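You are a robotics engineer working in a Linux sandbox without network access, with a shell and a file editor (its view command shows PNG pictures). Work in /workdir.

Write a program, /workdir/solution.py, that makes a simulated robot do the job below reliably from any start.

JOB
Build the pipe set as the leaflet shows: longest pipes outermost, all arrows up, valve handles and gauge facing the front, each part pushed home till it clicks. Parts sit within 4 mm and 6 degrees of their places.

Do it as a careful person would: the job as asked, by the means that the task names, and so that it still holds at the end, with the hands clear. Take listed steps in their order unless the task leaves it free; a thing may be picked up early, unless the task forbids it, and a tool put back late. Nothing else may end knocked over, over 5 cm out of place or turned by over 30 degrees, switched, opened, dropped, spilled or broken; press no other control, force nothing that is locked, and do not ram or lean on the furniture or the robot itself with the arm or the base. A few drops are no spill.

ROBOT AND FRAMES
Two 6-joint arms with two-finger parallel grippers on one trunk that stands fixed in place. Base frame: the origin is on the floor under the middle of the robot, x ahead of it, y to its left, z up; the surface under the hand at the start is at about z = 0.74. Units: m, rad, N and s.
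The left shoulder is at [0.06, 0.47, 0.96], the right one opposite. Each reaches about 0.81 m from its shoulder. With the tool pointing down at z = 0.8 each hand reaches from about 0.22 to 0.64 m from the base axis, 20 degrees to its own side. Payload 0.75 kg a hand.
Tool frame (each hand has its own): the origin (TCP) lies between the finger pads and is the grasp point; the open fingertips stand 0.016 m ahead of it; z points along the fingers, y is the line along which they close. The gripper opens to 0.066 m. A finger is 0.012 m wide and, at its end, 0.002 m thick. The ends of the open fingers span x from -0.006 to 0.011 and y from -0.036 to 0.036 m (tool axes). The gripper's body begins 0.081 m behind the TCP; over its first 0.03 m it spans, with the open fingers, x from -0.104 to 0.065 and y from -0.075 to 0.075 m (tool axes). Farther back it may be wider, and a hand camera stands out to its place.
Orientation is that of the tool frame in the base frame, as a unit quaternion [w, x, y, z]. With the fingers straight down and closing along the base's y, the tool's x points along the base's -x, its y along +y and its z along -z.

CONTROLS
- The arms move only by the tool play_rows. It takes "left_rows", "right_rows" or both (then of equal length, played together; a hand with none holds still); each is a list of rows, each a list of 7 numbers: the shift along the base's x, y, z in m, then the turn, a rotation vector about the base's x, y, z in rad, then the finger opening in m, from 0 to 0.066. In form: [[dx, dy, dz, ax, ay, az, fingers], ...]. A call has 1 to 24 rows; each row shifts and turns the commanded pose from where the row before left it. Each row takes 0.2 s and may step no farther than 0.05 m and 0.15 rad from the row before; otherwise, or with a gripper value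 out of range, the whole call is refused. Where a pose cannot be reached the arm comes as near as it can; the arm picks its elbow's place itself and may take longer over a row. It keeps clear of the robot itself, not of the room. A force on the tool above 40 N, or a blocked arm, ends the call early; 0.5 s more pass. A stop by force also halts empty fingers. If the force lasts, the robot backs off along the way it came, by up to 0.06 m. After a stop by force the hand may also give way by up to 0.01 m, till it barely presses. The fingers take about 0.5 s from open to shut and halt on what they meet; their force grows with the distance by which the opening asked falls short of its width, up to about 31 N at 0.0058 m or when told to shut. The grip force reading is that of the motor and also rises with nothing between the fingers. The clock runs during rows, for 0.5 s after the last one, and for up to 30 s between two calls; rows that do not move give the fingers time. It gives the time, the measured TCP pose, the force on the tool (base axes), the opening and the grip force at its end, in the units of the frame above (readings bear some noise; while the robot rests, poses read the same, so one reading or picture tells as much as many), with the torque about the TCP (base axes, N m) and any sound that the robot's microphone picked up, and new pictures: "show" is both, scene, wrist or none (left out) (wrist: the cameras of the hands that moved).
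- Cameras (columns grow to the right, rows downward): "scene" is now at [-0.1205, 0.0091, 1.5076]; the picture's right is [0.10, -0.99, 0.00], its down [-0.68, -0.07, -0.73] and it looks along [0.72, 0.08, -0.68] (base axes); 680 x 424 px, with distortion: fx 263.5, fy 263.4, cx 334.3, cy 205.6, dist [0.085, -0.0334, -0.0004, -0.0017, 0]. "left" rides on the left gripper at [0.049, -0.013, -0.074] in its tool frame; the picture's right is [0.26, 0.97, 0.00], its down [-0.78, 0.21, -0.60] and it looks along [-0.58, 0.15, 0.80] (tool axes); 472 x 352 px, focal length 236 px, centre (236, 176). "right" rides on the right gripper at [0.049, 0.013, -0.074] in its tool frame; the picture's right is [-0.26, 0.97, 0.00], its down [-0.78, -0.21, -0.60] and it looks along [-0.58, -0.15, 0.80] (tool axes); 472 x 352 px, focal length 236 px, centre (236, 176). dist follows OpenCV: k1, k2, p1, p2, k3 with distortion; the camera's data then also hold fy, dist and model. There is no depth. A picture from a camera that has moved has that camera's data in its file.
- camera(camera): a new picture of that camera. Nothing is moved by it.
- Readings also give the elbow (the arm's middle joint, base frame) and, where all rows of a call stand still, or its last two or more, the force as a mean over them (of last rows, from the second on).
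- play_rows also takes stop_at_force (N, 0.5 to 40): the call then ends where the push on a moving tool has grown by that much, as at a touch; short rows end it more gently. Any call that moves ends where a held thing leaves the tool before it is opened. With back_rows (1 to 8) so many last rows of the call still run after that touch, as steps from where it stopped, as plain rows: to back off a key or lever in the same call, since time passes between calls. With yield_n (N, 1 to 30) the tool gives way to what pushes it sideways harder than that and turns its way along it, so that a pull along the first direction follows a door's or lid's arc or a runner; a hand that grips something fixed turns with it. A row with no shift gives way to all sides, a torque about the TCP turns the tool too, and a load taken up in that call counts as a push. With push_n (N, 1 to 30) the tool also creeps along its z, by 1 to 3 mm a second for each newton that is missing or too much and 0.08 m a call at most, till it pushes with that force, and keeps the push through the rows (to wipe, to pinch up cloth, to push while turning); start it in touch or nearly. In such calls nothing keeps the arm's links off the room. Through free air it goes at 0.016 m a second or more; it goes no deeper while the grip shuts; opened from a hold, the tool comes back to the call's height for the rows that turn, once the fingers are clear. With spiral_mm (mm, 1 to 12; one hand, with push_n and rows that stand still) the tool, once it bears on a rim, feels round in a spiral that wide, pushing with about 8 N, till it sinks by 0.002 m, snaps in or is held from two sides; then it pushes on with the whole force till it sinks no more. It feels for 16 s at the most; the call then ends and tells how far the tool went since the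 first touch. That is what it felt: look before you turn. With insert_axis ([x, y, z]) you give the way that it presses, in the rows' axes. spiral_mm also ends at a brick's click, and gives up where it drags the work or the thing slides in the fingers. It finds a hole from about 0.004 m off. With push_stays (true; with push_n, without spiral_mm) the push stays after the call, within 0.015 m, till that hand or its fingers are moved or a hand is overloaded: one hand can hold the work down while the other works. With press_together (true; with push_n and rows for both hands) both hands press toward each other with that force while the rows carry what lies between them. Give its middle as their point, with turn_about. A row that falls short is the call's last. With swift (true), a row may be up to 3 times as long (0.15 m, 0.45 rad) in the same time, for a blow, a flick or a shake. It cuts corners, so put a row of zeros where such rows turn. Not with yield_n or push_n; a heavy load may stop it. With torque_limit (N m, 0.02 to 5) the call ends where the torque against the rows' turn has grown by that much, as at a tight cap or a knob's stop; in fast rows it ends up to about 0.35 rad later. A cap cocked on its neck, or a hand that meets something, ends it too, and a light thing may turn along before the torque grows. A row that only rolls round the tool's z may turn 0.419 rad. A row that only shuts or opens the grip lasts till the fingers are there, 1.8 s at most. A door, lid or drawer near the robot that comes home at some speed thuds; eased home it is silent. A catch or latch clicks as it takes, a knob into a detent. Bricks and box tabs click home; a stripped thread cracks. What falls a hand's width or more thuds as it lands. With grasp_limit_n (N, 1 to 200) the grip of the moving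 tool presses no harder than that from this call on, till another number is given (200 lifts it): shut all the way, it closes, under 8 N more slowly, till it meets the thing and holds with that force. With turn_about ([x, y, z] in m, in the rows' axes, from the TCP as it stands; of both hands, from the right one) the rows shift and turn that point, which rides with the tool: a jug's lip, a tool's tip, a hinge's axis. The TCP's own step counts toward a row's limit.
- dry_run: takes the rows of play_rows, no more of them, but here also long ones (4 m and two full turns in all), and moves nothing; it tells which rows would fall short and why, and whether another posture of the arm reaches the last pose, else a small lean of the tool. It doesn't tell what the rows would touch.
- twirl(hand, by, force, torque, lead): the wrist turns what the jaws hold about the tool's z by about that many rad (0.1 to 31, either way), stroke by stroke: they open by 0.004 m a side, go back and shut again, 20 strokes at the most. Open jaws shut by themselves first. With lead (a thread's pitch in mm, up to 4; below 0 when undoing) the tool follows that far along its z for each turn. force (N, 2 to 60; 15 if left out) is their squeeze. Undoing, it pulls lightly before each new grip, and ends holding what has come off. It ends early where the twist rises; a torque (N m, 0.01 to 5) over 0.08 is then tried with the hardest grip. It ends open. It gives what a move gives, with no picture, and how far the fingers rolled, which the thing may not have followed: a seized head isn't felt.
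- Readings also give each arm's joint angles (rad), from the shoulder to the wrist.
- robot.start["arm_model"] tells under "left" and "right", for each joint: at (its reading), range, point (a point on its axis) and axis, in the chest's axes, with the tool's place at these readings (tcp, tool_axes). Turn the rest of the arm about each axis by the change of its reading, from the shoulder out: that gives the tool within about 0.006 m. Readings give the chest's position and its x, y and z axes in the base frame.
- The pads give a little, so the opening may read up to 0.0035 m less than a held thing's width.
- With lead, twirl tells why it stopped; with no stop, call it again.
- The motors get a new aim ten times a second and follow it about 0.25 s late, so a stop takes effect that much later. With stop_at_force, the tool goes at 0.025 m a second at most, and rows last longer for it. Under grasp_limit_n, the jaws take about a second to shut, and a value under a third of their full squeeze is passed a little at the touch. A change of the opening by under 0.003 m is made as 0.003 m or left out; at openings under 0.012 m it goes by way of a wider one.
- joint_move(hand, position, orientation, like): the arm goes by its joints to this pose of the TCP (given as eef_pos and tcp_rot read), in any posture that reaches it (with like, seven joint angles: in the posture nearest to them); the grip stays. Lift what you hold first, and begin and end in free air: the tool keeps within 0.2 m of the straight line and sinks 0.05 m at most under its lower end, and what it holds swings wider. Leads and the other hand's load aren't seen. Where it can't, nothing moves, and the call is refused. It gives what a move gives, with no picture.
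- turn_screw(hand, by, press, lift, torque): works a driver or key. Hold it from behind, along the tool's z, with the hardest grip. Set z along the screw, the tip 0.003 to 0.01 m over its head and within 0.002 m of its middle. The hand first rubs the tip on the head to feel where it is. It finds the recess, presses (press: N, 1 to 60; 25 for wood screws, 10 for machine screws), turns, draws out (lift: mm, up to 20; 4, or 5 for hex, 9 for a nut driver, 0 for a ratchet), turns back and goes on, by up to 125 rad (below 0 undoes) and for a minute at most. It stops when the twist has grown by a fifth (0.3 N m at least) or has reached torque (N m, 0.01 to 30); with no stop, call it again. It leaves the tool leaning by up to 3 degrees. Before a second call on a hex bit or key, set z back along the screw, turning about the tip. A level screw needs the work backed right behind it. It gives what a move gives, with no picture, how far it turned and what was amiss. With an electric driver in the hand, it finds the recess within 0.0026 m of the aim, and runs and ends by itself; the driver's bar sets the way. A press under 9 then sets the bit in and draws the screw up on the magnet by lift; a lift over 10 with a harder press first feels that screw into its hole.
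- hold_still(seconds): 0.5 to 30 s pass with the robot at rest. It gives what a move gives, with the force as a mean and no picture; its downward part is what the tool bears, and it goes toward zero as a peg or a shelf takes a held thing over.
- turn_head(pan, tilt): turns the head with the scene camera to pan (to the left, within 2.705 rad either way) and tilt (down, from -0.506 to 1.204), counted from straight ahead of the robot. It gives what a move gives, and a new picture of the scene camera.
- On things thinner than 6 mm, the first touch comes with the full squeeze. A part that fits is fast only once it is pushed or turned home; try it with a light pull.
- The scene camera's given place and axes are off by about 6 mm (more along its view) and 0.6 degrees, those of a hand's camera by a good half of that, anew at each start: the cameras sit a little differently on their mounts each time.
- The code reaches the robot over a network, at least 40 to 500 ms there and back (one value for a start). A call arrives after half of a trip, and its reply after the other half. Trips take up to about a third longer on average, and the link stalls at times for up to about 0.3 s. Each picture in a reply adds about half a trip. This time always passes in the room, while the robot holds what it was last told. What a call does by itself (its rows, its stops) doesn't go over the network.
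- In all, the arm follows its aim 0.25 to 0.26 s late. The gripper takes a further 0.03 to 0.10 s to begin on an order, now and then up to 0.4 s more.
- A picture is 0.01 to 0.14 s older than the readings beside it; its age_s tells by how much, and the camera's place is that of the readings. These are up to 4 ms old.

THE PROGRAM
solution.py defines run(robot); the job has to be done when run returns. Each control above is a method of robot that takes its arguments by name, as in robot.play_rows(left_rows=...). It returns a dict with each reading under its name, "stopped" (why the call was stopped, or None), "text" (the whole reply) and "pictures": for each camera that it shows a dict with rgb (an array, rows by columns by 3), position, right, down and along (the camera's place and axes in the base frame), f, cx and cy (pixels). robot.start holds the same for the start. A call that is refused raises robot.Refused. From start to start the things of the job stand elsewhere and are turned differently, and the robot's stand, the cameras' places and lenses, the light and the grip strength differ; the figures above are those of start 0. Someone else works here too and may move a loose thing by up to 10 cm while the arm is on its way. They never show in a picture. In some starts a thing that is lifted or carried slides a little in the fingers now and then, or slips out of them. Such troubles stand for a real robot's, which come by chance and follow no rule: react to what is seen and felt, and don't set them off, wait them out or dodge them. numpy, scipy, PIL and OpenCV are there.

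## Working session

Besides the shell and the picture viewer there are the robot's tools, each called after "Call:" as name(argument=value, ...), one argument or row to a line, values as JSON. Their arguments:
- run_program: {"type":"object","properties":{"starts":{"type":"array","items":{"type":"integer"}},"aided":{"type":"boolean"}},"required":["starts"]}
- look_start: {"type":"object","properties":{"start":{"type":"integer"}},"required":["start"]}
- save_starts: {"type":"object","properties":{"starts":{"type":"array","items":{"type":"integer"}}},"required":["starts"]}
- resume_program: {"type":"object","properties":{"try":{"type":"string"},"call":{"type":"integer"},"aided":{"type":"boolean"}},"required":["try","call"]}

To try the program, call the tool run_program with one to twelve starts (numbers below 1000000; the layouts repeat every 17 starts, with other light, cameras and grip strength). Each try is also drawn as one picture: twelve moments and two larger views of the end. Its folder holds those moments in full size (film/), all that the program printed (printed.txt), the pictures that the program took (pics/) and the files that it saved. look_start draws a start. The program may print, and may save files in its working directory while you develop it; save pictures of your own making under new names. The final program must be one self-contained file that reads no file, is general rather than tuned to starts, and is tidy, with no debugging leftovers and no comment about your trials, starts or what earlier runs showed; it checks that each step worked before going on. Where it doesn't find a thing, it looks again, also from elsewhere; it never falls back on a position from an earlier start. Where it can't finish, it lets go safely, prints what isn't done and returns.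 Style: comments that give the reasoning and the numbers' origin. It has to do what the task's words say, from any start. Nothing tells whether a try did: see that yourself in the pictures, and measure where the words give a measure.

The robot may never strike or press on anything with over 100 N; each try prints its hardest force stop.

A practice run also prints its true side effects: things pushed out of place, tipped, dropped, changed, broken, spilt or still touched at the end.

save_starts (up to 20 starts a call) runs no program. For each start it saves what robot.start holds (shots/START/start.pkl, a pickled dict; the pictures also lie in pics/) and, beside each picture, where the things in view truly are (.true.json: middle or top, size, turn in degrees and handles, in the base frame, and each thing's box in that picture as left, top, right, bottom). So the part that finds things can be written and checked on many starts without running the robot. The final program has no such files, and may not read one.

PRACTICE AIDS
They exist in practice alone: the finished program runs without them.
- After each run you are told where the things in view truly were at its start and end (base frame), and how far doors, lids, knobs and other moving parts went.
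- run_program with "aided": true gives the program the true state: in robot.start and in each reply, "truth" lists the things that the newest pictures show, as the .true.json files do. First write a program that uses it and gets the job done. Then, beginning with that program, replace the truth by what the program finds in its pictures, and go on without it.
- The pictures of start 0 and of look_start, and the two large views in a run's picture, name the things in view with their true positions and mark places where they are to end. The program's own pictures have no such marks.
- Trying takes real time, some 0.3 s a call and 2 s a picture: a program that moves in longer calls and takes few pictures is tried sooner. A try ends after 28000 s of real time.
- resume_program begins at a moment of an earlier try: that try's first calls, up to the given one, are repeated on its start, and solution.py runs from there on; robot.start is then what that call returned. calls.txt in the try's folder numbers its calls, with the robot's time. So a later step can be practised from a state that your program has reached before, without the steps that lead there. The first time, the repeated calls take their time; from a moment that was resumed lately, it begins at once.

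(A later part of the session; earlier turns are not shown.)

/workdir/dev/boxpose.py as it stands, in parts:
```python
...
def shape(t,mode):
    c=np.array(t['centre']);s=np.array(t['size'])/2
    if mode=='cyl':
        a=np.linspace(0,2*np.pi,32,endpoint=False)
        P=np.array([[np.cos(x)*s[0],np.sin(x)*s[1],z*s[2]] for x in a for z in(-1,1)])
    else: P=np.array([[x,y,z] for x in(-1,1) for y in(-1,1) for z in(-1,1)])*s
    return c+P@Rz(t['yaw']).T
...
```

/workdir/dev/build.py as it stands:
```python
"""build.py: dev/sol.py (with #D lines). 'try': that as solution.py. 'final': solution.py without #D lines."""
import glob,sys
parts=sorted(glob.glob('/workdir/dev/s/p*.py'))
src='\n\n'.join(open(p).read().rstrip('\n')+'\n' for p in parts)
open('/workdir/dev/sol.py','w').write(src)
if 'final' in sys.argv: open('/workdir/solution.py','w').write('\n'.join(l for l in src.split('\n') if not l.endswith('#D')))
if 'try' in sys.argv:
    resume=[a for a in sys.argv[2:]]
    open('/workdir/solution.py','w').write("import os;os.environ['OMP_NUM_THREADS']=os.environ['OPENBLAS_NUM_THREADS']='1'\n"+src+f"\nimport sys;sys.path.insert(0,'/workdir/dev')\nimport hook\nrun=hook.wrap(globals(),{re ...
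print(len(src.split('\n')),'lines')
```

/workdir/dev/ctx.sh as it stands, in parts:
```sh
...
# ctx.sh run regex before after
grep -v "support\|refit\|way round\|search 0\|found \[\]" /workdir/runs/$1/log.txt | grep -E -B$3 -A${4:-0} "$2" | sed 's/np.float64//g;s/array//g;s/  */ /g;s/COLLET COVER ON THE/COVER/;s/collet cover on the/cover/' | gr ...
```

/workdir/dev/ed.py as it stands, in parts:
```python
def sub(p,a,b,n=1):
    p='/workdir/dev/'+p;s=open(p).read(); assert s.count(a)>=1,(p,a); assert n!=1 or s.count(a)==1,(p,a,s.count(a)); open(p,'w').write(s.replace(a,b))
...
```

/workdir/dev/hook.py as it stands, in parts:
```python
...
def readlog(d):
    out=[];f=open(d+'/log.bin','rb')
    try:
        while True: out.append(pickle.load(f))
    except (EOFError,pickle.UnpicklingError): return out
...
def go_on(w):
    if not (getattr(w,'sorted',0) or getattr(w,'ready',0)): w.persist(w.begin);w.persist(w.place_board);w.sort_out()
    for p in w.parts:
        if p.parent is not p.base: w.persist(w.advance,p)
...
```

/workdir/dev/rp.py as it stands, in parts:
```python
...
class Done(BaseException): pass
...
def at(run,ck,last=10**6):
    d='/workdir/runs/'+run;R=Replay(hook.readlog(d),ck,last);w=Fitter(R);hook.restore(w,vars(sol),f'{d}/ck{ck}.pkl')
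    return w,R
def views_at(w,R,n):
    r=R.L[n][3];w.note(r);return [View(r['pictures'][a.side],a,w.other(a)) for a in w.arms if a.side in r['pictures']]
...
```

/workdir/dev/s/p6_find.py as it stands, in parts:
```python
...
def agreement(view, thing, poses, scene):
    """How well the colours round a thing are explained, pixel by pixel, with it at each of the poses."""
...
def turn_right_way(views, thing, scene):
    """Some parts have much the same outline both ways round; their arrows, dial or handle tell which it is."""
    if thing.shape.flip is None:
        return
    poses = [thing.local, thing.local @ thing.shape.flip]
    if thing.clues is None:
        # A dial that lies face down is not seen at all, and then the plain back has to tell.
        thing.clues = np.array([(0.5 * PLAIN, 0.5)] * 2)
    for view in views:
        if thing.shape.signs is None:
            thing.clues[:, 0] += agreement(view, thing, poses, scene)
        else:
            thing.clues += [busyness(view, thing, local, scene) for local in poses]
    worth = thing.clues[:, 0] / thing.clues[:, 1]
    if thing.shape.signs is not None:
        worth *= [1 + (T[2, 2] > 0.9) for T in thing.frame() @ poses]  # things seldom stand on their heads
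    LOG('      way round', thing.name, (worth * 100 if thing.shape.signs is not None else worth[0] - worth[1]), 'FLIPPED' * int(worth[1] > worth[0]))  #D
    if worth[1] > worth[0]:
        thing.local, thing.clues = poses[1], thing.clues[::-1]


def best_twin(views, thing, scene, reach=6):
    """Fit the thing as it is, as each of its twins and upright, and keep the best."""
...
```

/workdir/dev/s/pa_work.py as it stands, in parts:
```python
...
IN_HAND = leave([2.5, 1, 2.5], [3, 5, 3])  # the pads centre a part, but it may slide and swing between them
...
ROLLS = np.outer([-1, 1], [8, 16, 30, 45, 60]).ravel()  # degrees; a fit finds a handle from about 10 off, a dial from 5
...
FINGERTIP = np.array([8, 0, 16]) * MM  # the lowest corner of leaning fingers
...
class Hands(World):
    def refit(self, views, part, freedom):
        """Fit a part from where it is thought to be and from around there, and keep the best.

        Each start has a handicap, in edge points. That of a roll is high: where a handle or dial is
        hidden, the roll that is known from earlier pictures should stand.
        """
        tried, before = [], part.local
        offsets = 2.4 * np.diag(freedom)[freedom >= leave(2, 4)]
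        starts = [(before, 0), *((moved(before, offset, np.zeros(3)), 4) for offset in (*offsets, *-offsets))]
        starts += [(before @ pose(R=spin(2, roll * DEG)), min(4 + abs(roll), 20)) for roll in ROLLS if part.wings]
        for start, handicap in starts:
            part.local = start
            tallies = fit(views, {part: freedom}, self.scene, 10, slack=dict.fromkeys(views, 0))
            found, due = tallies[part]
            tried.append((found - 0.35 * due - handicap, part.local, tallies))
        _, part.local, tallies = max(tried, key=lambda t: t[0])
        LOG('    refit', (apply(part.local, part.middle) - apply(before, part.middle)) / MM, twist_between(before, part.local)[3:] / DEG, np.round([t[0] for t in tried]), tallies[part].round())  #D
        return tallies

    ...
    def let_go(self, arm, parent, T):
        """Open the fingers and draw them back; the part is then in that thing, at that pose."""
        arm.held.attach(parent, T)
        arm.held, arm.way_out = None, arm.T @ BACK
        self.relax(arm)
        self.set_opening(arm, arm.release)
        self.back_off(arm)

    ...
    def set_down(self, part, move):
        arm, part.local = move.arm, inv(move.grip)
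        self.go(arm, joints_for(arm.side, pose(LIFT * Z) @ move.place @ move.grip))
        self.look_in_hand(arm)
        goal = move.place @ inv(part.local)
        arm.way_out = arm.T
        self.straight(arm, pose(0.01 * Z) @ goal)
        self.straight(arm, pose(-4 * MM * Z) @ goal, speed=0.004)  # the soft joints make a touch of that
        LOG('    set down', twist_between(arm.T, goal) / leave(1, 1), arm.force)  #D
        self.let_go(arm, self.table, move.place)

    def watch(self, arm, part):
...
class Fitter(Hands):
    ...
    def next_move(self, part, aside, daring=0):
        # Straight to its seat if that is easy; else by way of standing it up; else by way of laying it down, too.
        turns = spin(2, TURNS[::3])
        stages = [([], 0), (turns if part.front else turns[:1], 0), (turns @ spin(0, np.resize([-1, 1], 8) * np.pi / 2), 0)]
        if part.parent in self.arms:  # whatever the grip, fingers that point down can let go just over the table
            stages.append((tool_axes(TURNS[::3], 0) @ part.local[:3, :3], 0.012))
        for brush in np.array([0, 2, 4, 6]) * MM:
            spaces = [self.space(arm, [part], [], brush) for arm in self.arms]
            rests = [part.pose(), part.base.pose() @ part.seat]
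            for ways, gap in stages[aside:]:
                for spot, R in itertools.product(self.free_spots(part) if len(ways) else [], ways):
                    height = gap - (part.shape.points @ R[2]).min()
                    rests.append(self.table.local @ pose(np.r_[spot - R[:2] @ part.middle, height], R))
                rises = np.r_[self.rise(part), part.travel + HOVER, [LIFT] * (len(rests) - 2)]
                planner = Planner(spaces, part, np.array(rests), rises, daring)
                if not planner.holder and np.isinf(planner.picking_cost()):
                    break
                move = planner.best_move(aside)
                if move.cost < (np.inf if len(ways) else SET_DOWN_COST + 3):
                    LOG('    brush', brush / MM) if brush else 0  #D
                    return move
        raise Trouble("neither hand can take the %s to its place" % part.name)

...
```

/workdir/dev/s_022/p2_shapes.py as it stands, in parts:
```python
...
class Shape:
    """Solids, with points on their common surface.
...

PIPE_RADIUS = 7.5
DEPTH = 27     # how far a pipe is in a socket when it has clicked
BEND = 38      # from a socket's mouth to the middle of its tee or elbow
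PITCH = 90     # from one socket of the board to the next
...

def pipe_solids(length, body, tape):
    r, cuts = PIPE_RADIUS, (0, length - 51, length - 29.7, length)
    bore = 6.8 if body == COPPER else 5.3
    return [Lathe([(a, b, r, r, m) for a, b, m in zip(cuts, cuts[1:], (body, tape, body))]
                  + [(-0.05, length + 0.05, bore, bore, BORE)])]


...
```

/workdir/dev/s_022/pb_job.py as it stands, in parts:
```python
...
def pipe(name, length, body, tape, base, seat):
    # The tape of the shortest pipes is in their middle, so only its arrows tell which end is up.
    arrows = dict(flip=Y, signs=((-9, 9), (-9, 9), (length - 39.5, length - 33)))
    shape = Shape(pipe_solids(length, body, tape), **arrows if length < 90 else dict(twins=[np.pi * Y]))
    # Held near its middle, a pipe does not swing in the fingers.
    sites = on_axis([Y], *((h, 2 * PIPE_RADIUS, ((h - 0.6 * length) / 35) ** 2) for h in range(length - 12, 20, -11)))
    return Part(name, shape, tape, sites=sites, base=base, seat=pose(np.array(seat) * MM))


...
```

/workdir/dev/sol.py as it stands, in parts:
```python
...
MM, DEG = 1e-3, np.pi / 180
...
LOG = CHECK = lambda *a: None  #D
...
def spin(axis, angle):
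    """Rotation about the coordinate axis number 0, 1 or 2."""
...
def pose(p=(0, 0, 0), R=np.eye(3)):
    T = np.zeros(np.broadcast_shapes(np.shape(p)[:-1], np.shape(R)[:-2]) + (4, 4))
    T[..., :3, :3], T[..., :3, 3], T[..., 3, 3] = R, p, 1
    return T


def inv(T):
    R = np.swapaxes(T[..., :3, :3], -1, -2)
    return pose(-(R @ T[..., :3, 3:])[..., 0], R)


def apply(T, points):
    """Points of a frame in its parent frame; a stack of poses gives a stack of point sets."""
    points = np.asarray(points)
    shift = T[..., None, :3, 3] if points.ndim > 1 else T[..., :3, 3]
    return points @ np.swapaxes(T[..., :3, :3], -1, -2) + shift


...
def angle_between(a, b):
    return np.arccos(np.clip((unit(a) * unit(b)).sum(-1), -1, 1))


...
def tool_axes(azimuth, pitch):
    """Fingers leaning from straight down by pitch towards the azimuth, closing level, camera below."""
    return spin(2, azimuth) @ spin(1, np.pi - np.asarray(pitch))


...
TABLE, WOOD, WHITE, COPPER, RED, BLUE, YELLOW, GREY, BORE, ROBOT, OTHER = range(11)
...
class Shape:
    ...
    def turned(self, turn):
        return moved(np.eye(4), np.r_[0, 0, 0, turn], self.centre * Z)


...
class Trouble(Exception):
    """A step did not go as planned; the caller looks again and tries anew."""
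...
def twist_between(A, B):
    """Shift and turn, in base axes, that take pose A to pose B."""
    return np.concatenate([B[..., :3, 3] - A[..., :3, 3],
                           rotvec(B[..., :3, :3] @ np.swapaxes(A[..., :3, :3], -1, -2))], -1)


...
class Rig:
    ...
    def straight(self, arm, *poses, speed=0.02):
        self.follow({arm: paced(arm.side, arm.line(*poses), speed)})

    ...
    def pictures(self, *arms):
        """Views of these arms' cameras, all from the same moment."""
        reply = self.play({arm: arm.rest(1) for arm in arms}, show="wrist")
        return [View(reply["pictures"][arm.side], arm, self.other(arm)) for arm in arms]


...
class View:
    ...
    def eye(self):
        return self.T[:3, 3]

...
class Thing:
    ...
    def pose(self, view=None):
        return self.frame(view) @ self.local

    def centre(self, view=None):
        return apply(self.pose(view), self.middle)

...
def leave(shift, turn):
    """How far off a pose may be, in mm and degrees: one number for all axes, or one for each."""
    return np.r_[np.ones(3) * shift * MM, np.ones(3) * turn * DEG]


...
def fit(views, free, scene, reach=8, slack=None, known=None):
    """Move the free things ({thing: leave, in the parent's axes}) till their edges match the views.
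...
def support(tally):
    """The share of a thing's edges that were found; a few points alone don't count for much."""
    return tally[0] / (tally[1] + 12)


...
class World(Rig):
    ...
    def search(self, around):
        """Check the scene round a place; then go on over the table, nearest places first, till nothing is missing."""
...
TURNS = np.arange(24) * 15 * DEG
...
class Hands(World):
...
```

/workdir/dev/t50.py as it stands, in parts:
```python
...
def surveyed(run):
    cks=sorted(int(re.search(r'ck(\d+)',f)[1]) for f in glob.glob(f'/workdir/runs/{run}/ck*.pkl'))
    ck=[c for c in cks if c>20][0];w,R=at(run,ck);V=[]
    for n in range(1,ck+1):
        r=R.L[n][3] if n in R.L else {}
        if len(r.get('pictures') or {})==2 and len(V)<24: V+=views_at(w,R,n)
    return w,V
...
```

```bash
cd /workdir/dev; cat > t54.py <<'EOF'
"""OWN=1 t54.py run: margins of the pipes' twins in every refit and inspect (replay with the run's own code)."""
from rp import *
import glob,re
run=sys.argv[1];d='/workdir/runs/'+run
cks=sorted(int(re.search(r'ck(\d+)',f)[1]) for f in glob.glob(d+'/ck*.pkl'))
lines=[l for l in open(d+'/log.txt') if re.search(r's (RED TAPED COPPER|LONG COPPER|LONG PLASTIC|BLUE TAPED PLASTIC) PIPE',l)]
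want=sorted({max(c for c in cks if c<=int(l.split()[0])) for l in lines})
LOGD=hook.readlog(d);hook.readlog=lambda d:LOGD
def twins(p):
    L=round(2*p.shape.centre[2]/MM);t=p.shape.turned(np.pi*Y);return [t,pose((L-80.7)*MM*Z)@t]
ispipe=lambda p:p.name.endswith('pipe') and 'cover' not in p.name and p.shape.flip is None
refit0=Hands.refit;bt0=sol.best_twin;G={}
def refit(s,views,part,freedom):
    r=refit0(s,views,part,freedom)
    if ispipe(part):
        keep=part.local;sc=[]
        for T in [np.eye(4)]+twins(part):
            part.local=keep@T;f,due=fit(views,{part:freedom},s.scene,10,slack=dict.fromkeys(views,0))[part];sc.append(f-.35*due)
        part.local=keep;print(run,R.n,'refit',len(views),'held' if part.parent in s.arms else 'free',part.name.replace(' ','_'),*np.round([sc[0],sc[1]-sc[0],sc[2]-sc[0]]),flush=True)
    return r
def bt(views,thing,scene,reach=6):
    bt0(views,thing,scene,reach)
    if ispipe(thing) and reach==8:
        keep=thing.local;sc=[]
        for T in [np.eye(4)]+twins(thing):
            thing.local=keep@T;up=abs(thing.local[2,2])>.55;sc.append(support(fit(views,{thing:leave(4,[1,1,10] if up else 8)},scene,reach)[thing]))
        thing.local=keep;print(run,R.n,'inspect',len(views),'up' if up else 'lying',thing.name.replace(' ','_'),*np.round([sc[0],sc[1]-sc[0],sc[2]-sc[0]],2),flush=True)
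Hands.refit=refit;sol.best_twin=bt
for ck in want:
    if ck<20: continue
    w,R=at(run,ck,min([c for c in cks if c>ck]+[10**6]))
    for k,p in enumerate(w.parts):
        if k in G: p.__dict__['grips']=G[k]
    Hands.lower=lambda *a:(_ for _ in()).throw(Done())
    try: hook.go_on(w)
    except (Done,Trouble): pass
    for k,p in enumerate(w.parts):
        if 'grips' in p.__dict__: G[k]=p.grips
EOF
export OMP_NUM_THREADS=1 OPENBLAS_NUM_THREADS=1; time OWN=1 python3 t54.py 026_start107 2>&1 | cut -c14-120 | head -90
```

```text
32 inspect 2 up red_taped_copper_pipe 0.68 -0.11 -0.12
35 refit 1 free red_taped_copper_pipe 49.0 -8.0 -14.0
: the red taped copper pipe lies another way than planned.
8 play_rows ['left_rows', 'show'] play_rows ['left_rows']
44 refit 1 held red_taped_copper_pipe 66.0 -1.0 -24.0
44 refit 2 held red_taped_copper_pipe 112.0 -9.0 -51.0
98 inspect 2 up long_copper_pipe 0.66 -0.02 -0.17
00 play_rows ['left_rows', 'show'] play_rows ['left_rows']
111 refit 1 held long_copper_pipe 99.0 -11.0 -34.0
111 refit 2 held long_copper_pipe 117.0 -11.0 -49.0
129 inspect 2 up long_plastic_pipe 0.61 -0.08 -0.14
131 refit 1 free long_plastic_pipe 64.0 -16.0 -27.0
137 refit 1 held long_plastic_pipe 61.0 -7.0 -36.0
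140 refit 1 held long_plastic_pipe 63.0 -14.0 -33.0
143 refit 1 free long_plastic_pipe 55.0 -5.0 -26.0
150 refit 1 held long_plastic_pipe 82.0 -30.0 -19.0
155 refit 1 held long_plastic_pipe 81.0 -23.0 -18.0
176 inspect 2 lying long_plastic_pipe 0.48 -0.08 0.19
179 refit 1 free long_plastic_pipe 44.0 -17.0 33.0
84 play_rows ['right_rows'] play_rows ['right_rows', 'show']
188 refit 1 held long_plastic_pipe 29.0 -17.0 51.0
188 refit 2 held long_plastic_pipe 38.0 -17.0 73.0
208 refit 1 held long_plastic_pipe 25.0 -17.0 54.0
208 refit 2 held long_plastic_pipe 40.0 -26.0 72.0
232 refit 1 held long_plastic_pipe 34.0 -18.0 53.0
243 inspect 2 lying long_plastic_pipe 0.47 -0.07 0.22
245 refit 1 free long_plastic_pipe 46.0 -19.0 39.0
50 play_rows ['right_rows'] play_rows ['right_rows', 'show']
255 refit 1 held long_plastic_pipe 44.0 -12.0 21.0
255 refit 2 held long_plastic_pipe 63.0 -28.0 57.0
275 refit 1 held long_plastic_pipe 43.0 -12.0 23.0
275 refit 2 held long_plastic_pipe 55.0 -26.0 52.0
294 refit 1 held long_plastic_pipe 45.0 -17.0 30.0
317 inspect 2 lying long_plastic_pipe 0.74 -0.02 -0.19
321 refit 1 free long_plastic_pipe 93.0 -11.0 -30.0
: the long plastic pipe lies another way than planned.
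24 play_rows ['right_rows', 'show'] play_rows ['right_rows']
332 refit 1 held long_plastic_pipe 69.0 -13.0 -20.0
332 refit 2 held long_plastic_pipe 109.0 -17.0 -54.0
656 inspect 2 up blue_taped_plastic_pipe 0.67 -0.11 -0.08
658 refit 1 free blue_taped_plastic_pipe 38.0 -13.0 -4.0
663 refit 1 held blue_taped_plastic_pipe 48.0 -16.0 -19.0
667 refit 1 held blue_taped_plastic_pipe 67.0 -22.0 -28.0
667 refit 2 held blue_taped_plastic_pipe 70.0 -22.0 -31.0
real	1m11.330s
user	1m10.320s
sys	0m0.647s
```

```bash
cd /workdir/dev; cat > /tmp/e1.py <<'EOF'
from ed import sub
sub('s/p2_shapes.py', '''def pipe_solids(length, body, tape):
    r, cuts = PIPE_RADIUS, (0, length - 51, length - 29.7, length)
''', '''def pipe_solids(length, body, tape):
    r, cuts = PIPE_RADIUS, (0, *(length - TAPE), length)
''')
sub('s/p2_shapes.py', '''PIPE_RADIUS = 7.5
''', '''PIPE_RADIUS = 7.5
TAPE = np.array([51, 29.7])  # how far the tape's edges are below the top of a pipe
''')
sub('s/pb_job.py', '''    # The tape of the shortest pipes is in their middle, so only its arrows tell which end is up.
    arrows = dict(flip=Y, signs=((-9, 9), (-9, 9), (length - 39.5, length - 33)))
    shape = Shape(pipe_solids(length, body, tape), **arrows if length < 90 else dict(twins=[np.pi * Y]))
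''', '''    if length < 90:  # the tape of the shortest pipes is in their middle, so only its arrows tell which end is up
        shape = Shape(pipe_solids(length, body, tape), flip=Y, signs=((-9, 9), (-9, 9), (length - 39.5, length - 33)))
    else:  # the others look much the same when turned over about their tape
        shape = Shape(pipe_solids(length, body, tape), flip=Y)
        shape.twins = [pose((length - TAPE.sum()) * MM * Z) @ shape.flip]
''')
sub('s/p6_find.py', '''their arrows, dial or handle tell which it is."""''', '''their tape, arrows, dial or handle tell which it is."""''')
sub('s/pa_work.py', '''        starts += [(before @ pose(R=spin(2, roll * DEG)), min(4 + abs(roll), 20)) for roll in ROLLS if part.wings]
''', '''        if part.wings:
            starts += [(before @ pose(R=spin(2, roll * DEG)), min(4 + abs(roll), 20)) for roll in ROLLS]
        elif part.shape.flip is not None:
            starts += [(before @ twin, 20) for twin in part.shape.twins]
''')
sub('s/pa_work.py', '''        Each start has a handicap, in edge points. That of a roll is high: where a handle or dial is
        hidden, the roll that is known from earlier pictures should stand.
''', '''        Each start has a handicap, in edge points. That of a roll or of a pipe's twin is high: where a
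        handle, dial or end is hidden, what is known from earlier pictures should stand.
''')
sub('s/pa_work.py', '''        self.straight(arm, pose(-4 * MM * Z) @ goal, speed=0.004)  # the soft joints make a touch of that
        LOG('    set down', twist_between(arm.T, goal) / leave(1, 1), arm.force)  #D
        self.let_go(arm, self.table, move.place)
''', '''        # The joints are soft, so a touch shows as the hand staying above its aim.
        for depth in np.arange(4, 24, 4) * MM:
            self.straight(arm, pose(-depth * Z) @ goal, speed=0.004)
            LOG('    set down', twist_between(arm.T, goal) / leave(1, 1), arm.force)  #D
            if arm.T[2, 3] > goal[2, 3] - depth + 2 * MM:
                return self.let_go(arm, self.table, move.place)
        raise Trouble("the %s did not touch the table" % part.name)
''')
sub('s/pa_work.py', '''        turns = spin(2, TURNS[::3])
        stages = [([], 0), (turns if part.front else turns[:1], 0), (turns @ spin(0, np.resize([-1, 1], 8) * np.pi / 2), 0)]
        if part.parent in self.arms:  # whatever the grip, fingers that point down can let go just over the table
            stages.append((tool_axes(TURNS[::3], 0) @ part.local[:3, :3], 0.012))
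''', '''        turns = spin(2, TURNS[::3])
        standing, lying = turns if part.front else turns[:1], turns @ spin(0, np.resize([-1, 1], 8) * np.pi / 2)
        stages = [(ways, part.shape.points) for ways in ([], standing, lying)]
        if part.parent in self.arms:  # whatever the grip, fingers that point down can let go just over the table
            below = apply(inv(part.local), FINGERTIP + 3 * MM * Z)
            stages.append((tool_axes(TURNS[::3], 0) @ part.local[:3, :3], np.vstack([part.shape.points, below])))
''')
sub('s/pa_work.py', '''            for ways, gap in stages[aside:]:
''', '''            for ways, points in stages[aside:]:
''')
sub('s/pa_work.py', '''                    height = gap - (part.shape.points @ R[2]).min()
                    rests.append(self.table.local @ pose(np.r_[spot - R[:2] @ part.middle, height], R))
''', '''                    rests.append(self.table.local @ pose(np.r_[spot - R[:2] @ part.middle, -(points @ R[2]).min()], R))
''')
EOF
PYTHONPATH=. python3 /tmp/e1.py && python3 build.py
cat > t55.py <<'EOF'
"""t55.py runs: with the present code, way-round margins of the long pipes in the recorded inspect and line-up pictures."""
from rp import *
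import glob,re
sol.LOG=lambda *a:None
NAMES={'RED TAPED COPPER':0,'LONG COPPER':2,'LONG PLASTIC':3,'BLUE TAPED PLASTIC':13}
rl=hook.readlog
for d in sorted(sum((glob.glob('/workdir/runs/'+g) for g in sys.argv[1].split(',')),[])):
    run=d.split('/')[-1];LOGD=rl(d);hook.readlog=lambda d:LOGD;out=[]
    cks=sorted(int(re.search(r'ck(\d+)',f)[1]) for f in glob.glob(d+'/ck*.pkl'))
    for l in open(d+'/log.txt'):
        m=re.search(r'^ *(\d+) +\d+s (RED TAPED COPPER|LONG COPPER|LONG PLASTIC|BLUE TAPED PLASTIC) PIPE +(?:ASIDE +)?(pick|seat)',l)
        if not m: continue
        n=int(m[1]);ck=max(c for c in cks if c<n or c==n and m[3]=='seat');w,R=at(run,ck);p=w.parts[NAMES[m[2]]]
        if p.local is None: continue
        pics=[k for k in range(ck+1,ck+40) if k in R.L and R.L[k][3].get('pictures')]
        if m[3]=='pick':
            V=sum((views_at(w,R,k) for k in [k for k in pics if k<=n][-2:]),[]);T=p.pose();best_twin(V,p,w.scene,8)
            tag='L' if abs(T[2,2])<.5 else 'U';tag+='!TWIN'*int(angle_between(T[:3,2],p.pose()[:3,2])>1)
        else:
            if p.parent not in w.arms or not pics: continue
            V=views_at(w,R,pics[0]);V.sort(key=lambda v:v.arm is not p.parent);z=p.local[:3,2];w.refit(V[:1],p,IN_HAND);tag='H'+'!TWIN'*int(z@p.local[:3,2]<0)
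        a=sum(agreement(v,p,[p.local,p.local@p.shape.flip],w.scene) for v in V);out.append(f'{NAMES[m[2]]}{tag}:{a[0]-a[1]:.0f}')
    print(run[-8:],*out,flush=True)
EOF
export OMP_NUM_THREADS=1 OPENBLAS_NUM_THREADS=1; (python3 t55.py '026_*' > /tmp/a.txt 2>&1 & python3 t55.py '025_*' > /tmp/b.txt 2>&1; wait); cat /tmp/a.txt /tmp/b.txt | cut -c1-250
```

```text
2541 lines
start102 0U:5992 0H:7062 2U:7743 2H:12454 3U:4784 3H:11411 13U:3099 13H:4364
start103 0U:2702 0H:6485 2U:7507 2H:12387 3U:5424 3H:7934 13U:2780 13H:3817
start105 0U:6553 0H:7435 2U:5542 2H:9855 3U:3855 3H:8740 3U:6336 3H:6848 13U:2837 13H:3793
start106 0U:5036 0H:7786 2U:7870 2H:10520 3U:4185 3H:7365 13U:2102 13H:4413
start107 0U:6548 0H:8611 2U:8490 2H:13434 3U:4512 3U:-1827 3H!TWIN:9312 3H:0 3L!TWIN:8694 3H:4386 3H:0 3U:148 3H:2978 13U:3957 13H:5378
start108 0U:3004 0H:7906 2U:7543 2H:8919 3U:4773 3H:3475 13U:2371 13H:888
start111 0U:4776 0H:7261 2U:8781 2H:11775 3U:4593 3H:7919 13U:3213 13H:4849
start113 0U:6206 0H:6137 2U:6763 2H:12503 3U:2579 3H:8699 13U:1980 13H:4814
start115 0U:6221 0H:2290 2U:10221 2L:1591 2H:7033 3U:4837 3H:9396 13U:3776 13H:6421
start116 0U:5530 0H:7647 2U:7901 2H:14112 3U:4180 3U:5942 3H:9979 13U:2618 13H:5883
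start118 0U:5589 0H:11109 2U:7939 2H:10898 3U:5131 3H:10025 13U:2683 13H:4868
start135 0U:5437 0H:11141 2U:7587 2H:11789 3U:5523 3H:8500 13U:2619 13H:5293
start100 0U:5956 0H:8654 2U:8002 2H:16094 3U:4146 3H:9331 13U:2908 13H:4566
start101 0U:5805 0H:9790 2U:6888
_start86 0U:3696 0H:7290 2U:8126 2H:14859 3U:3180 3H:9239 13U:3292 13H:4392
_start87 0U:5197 0H:8194 2U:8201 2H:13153 3U:5734 3H:8363 13U:2546 13H:4299 13H:0
_start88 0U:5968 0H:8695 2U:8107 2H:15589 3U:3373 3H:11123 3H:0 13U:1580 13H:4448
_start89 0U:7612 0H:10679 2U:8895 2H:9493 3U:6355 3H:9406 13U:3434 13H:5508
_start92 0U:7377 0H:8120 2U:8475 2H:15177 3U:5218 3H:3868 13U:2876 13H:5239
_start93 0U:5635 0H:8091 2U:6376 2H:10224 3U:3852 3H:10728 13U:2513 13H:4219
_start94 0U:7189 0H:8356 2U:6452 2H:16037 3U:3839 3H:11060 3H:0 13U:3160 13H:6262
_start95 0U:7911 0H:9391 2U:6877 2H:18377 3U:5046 3H:11709 13U:3558 13H:5600
_start97 0U:5598 0H:7685 2U:6638 2H:9374 3U:3272 3H:9831 13U:2841 13H:5341
_start98 0U:6547 0H:2598 2U:8767 2H:2276 3U:4707 3H:10184 13U:4263 13H:5625
```

```bash
cd /workdir; python3 dev/build.py try; wc -l solution.py; ls; ls dev; cat dev/hook.py | head -80
```

```text
2541 lines
2545 solution.py
__pycache__
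dev
pics
runs
shots
solution.py
start0
v
__pycache__
an1.py
an2.py
an3.py
an4.py
boxpose.py
build.py
cache
cal_0.npy
cal_7.npy
cal_8.npy
calib.py
calk_0.npy
calk_7.npy
calk_8.npy
chk.py
ctl.py
ctx.sh
design.py
ds.py
ed.py
endchk.py
final_022.py
g1.py
g2.py
hook.py
kinfit.py
lay.py
lg.sh
lib.py
o2.py
o3.py
o4.py
ortho.py
pv.py
rec.py
rp.py
s
s_018
s_019b
s_019c
s_020
s_022
sfm.py
sfm0.pkl
sfm2.out
sfm2.py
sheet.py
sol.py
st2.py
st3.py
stiff.py
t1.py
t10.py
t11.py
t12.py
t13.py
t14.py
t15.py
t16.py
t17.py
t2.py
t20.py
t21.py
t22.py
t23.py
t24.py
t25.py
t26.py
t27.py
t28.py
t29.py
t3.py
t30.py
t31.py
t32.py
t33.py
t34.py
t35.py
t36.py
t37.py
t38.py
t39.py
t4.py
t40.py
t41.py
t42.py
t43.py
t44.py
t45.py
t46.py
t47.py
t48.py
t49.py
t5.py
t50.py
t51.py
t52.py
t53.py
t54.py
t55.py
t6.py
t7.py
t8.py
t9.py
tr.py
vis.py
"""Development only: recording, checkpoints and resuming."""
import pickle,time,io,sys,os,traceback,zlib
import numpy as np
MODES=['']
class Rec:
    def __init__(s,robot,n0=0):
        s._r=robot;s.start=robot.start;s.Refused=robot.Refused;s.n=n0;s.t=0;s.truth={};s.f=open('log.bin','wb');s.put('start',{},robot.start)
    def put(s,n,k,r):
        for t in r.get('truth') or []: s.truth.setdefault(t['name'],[]).append((s.n,t))
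        s.t=r.get('time_s',s.t);pickle.dump((s.n,n,k,r),s.f);s.f.flush()
    def __getattr__(s,n):
        f=getattr(s._r,n)
        def g(**k):
            s.n+=1;r=f(**k);s.put(n,k,r);return r
        return g
def readlog(d):
    out=[];f=open(d+'/log.bin','rb')
    try:
        while True: out.append(pickle.load(f))
    except (EOFError,pickle.UnpicklingError): return out
def dump(w,G,name):
    idx=lambda p:None if p is None else 'table' if p is w.table else p.side if p in w.arms else w.things.index(p)
    S=dict(things=[(t.local,idx(t.parent),t.clues) for t in w.things],table=w.table.local,rng=G['RNG'].bit_generator.state,
        w={k:v for k,v in vars(w).items() if k not in('robot','arms','things','table','board','parts','cleared')},cleared=[(idx(a),idx(b)) for a,b in w.cleared],
        arms=[{k:(idx(v) if k=='held' else vars(v) if k=='palette' else v) for k,v in vars(a).items()} for a in w.arms])
    pickle.dump(S,open(name,'wb'))
def restore(w,G,name):
    S=pickle.load(open(name,'rb'))
    obj=lambda i:None if i is None else w.table if i=='table' else w.arms[i=='right'] if isinstance(i,str) else w.things[i]
    for t,(l,p,c) in zip(w.things,S['things']): t.local,t.parent,t.clues=l,obj(p),c
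    w.table.local=S['table'];G['RNG'].bit_generator.state=S['rng'];vars(w).update(S['w']);w.cleared=[(obj(a),obj(b)) for a,b in S.get('cleared',[])]
    for a,d in zip(w.arms,S['arms']):
        for k,v in d.items():
            if k=='palette': vars(a.palette).update(v)
            else: setattr(a,k,obj(v) if k=='held' else v)
def go_on(w):
    if not (getattr(w,'sorted',0) or getattr(w,'ready',0)): w.persist(w.begin);w.persist(w.place_board);w.sort_out()
    for p in w.parts:
        if p.parent is not p.base: w.persist(w.advance,p)
def wrap(G,resume):
    so=G['Fitter'].sort_out
    def sort_out(w): so(w);w.sorted=1
    G['Fitter'].sort_out=sort_out
    run0=G['run'];F=G['Fitter'];np.set_printoptions(precision=1,suppress=True,linewidth=200)
    def run(robot):
        n0=int(resume[1]) if resume else 0
        if resume: robot.start=dict(robot.start,pictures=readlog('/workdir/runs/'+resume[0])[0][3]['pictures'] if 0 else pickle.load(open(f'/workdir/runs/{resume[0]}/first.pkl','rb')))
        pickle.dump(robot.start['pictures'],open('first.pkl','wb'))
        R=Rec(robot,n0);t0=time.time()
        out=open('log.txt','w');np.set_printoptions(legacy='1.25')
        G['LOG']=lambda *a:print(f'{R.n:4d} {R.t:4.0f}s',*[round(x,2) if isinstance(x,float) else x for x in a],flush=True,file=out)
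        G['CHECK']=lambda w:dump(w,G,f'ck{R.n}.pkl')
        if resume: F.build=lambda w:(restore(w,G,f'/workdir/runs/{resume[0]}/ck{n0}.pkl'),go_on(w))
        mode=MODES[int(abs(robot.start['left_eef_pos'][0])*1e4)%len(MODES)];print('MODE',mode) if mode else 0
        if mode=='press':
            push=F.push
            F.push=lambda w,arm,home,point:True if arm.held and arm.held.crown is not None else push(w,arm,home,point)
        if mode=='drop':
            follow=F.follow;rng=np.random.default_rng(int(abs(robot.start['left_eef_pos'][1])*1e4))
            def f(w,paths):
                for arm,path in paths.items():
                    if arm.held and not arm.held.flat and len(path)>14 and arm.way_out is None and rng.uniform()<0.15:
                        follow(w,{arm:path[:max(3,int(len(path)*rng.uniform(0,.8)))]});G['LOG']('FORCED DROP',arm.held.name,arm.held.centre()*1e3);print('FORCED DROP',arm.held.name)
                        w.note(R.play_rows(**{arm.side+'_rows':[[0]*6+[min(.066,arm.width+.012)]]*2+[[0]*7]*3}));w.play({arm:arm.rest(1)})
                follow(w,paths)
            F.follow=f
        try: run0(R)
        finally: print('END calls',R.n,'sim',round(R.t),'cpu',round(time.process_time()),'real',round(time.time()-t0),'MB',__import__('resource').getrusage(0).ru_maxrss//1000)
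    return run
```

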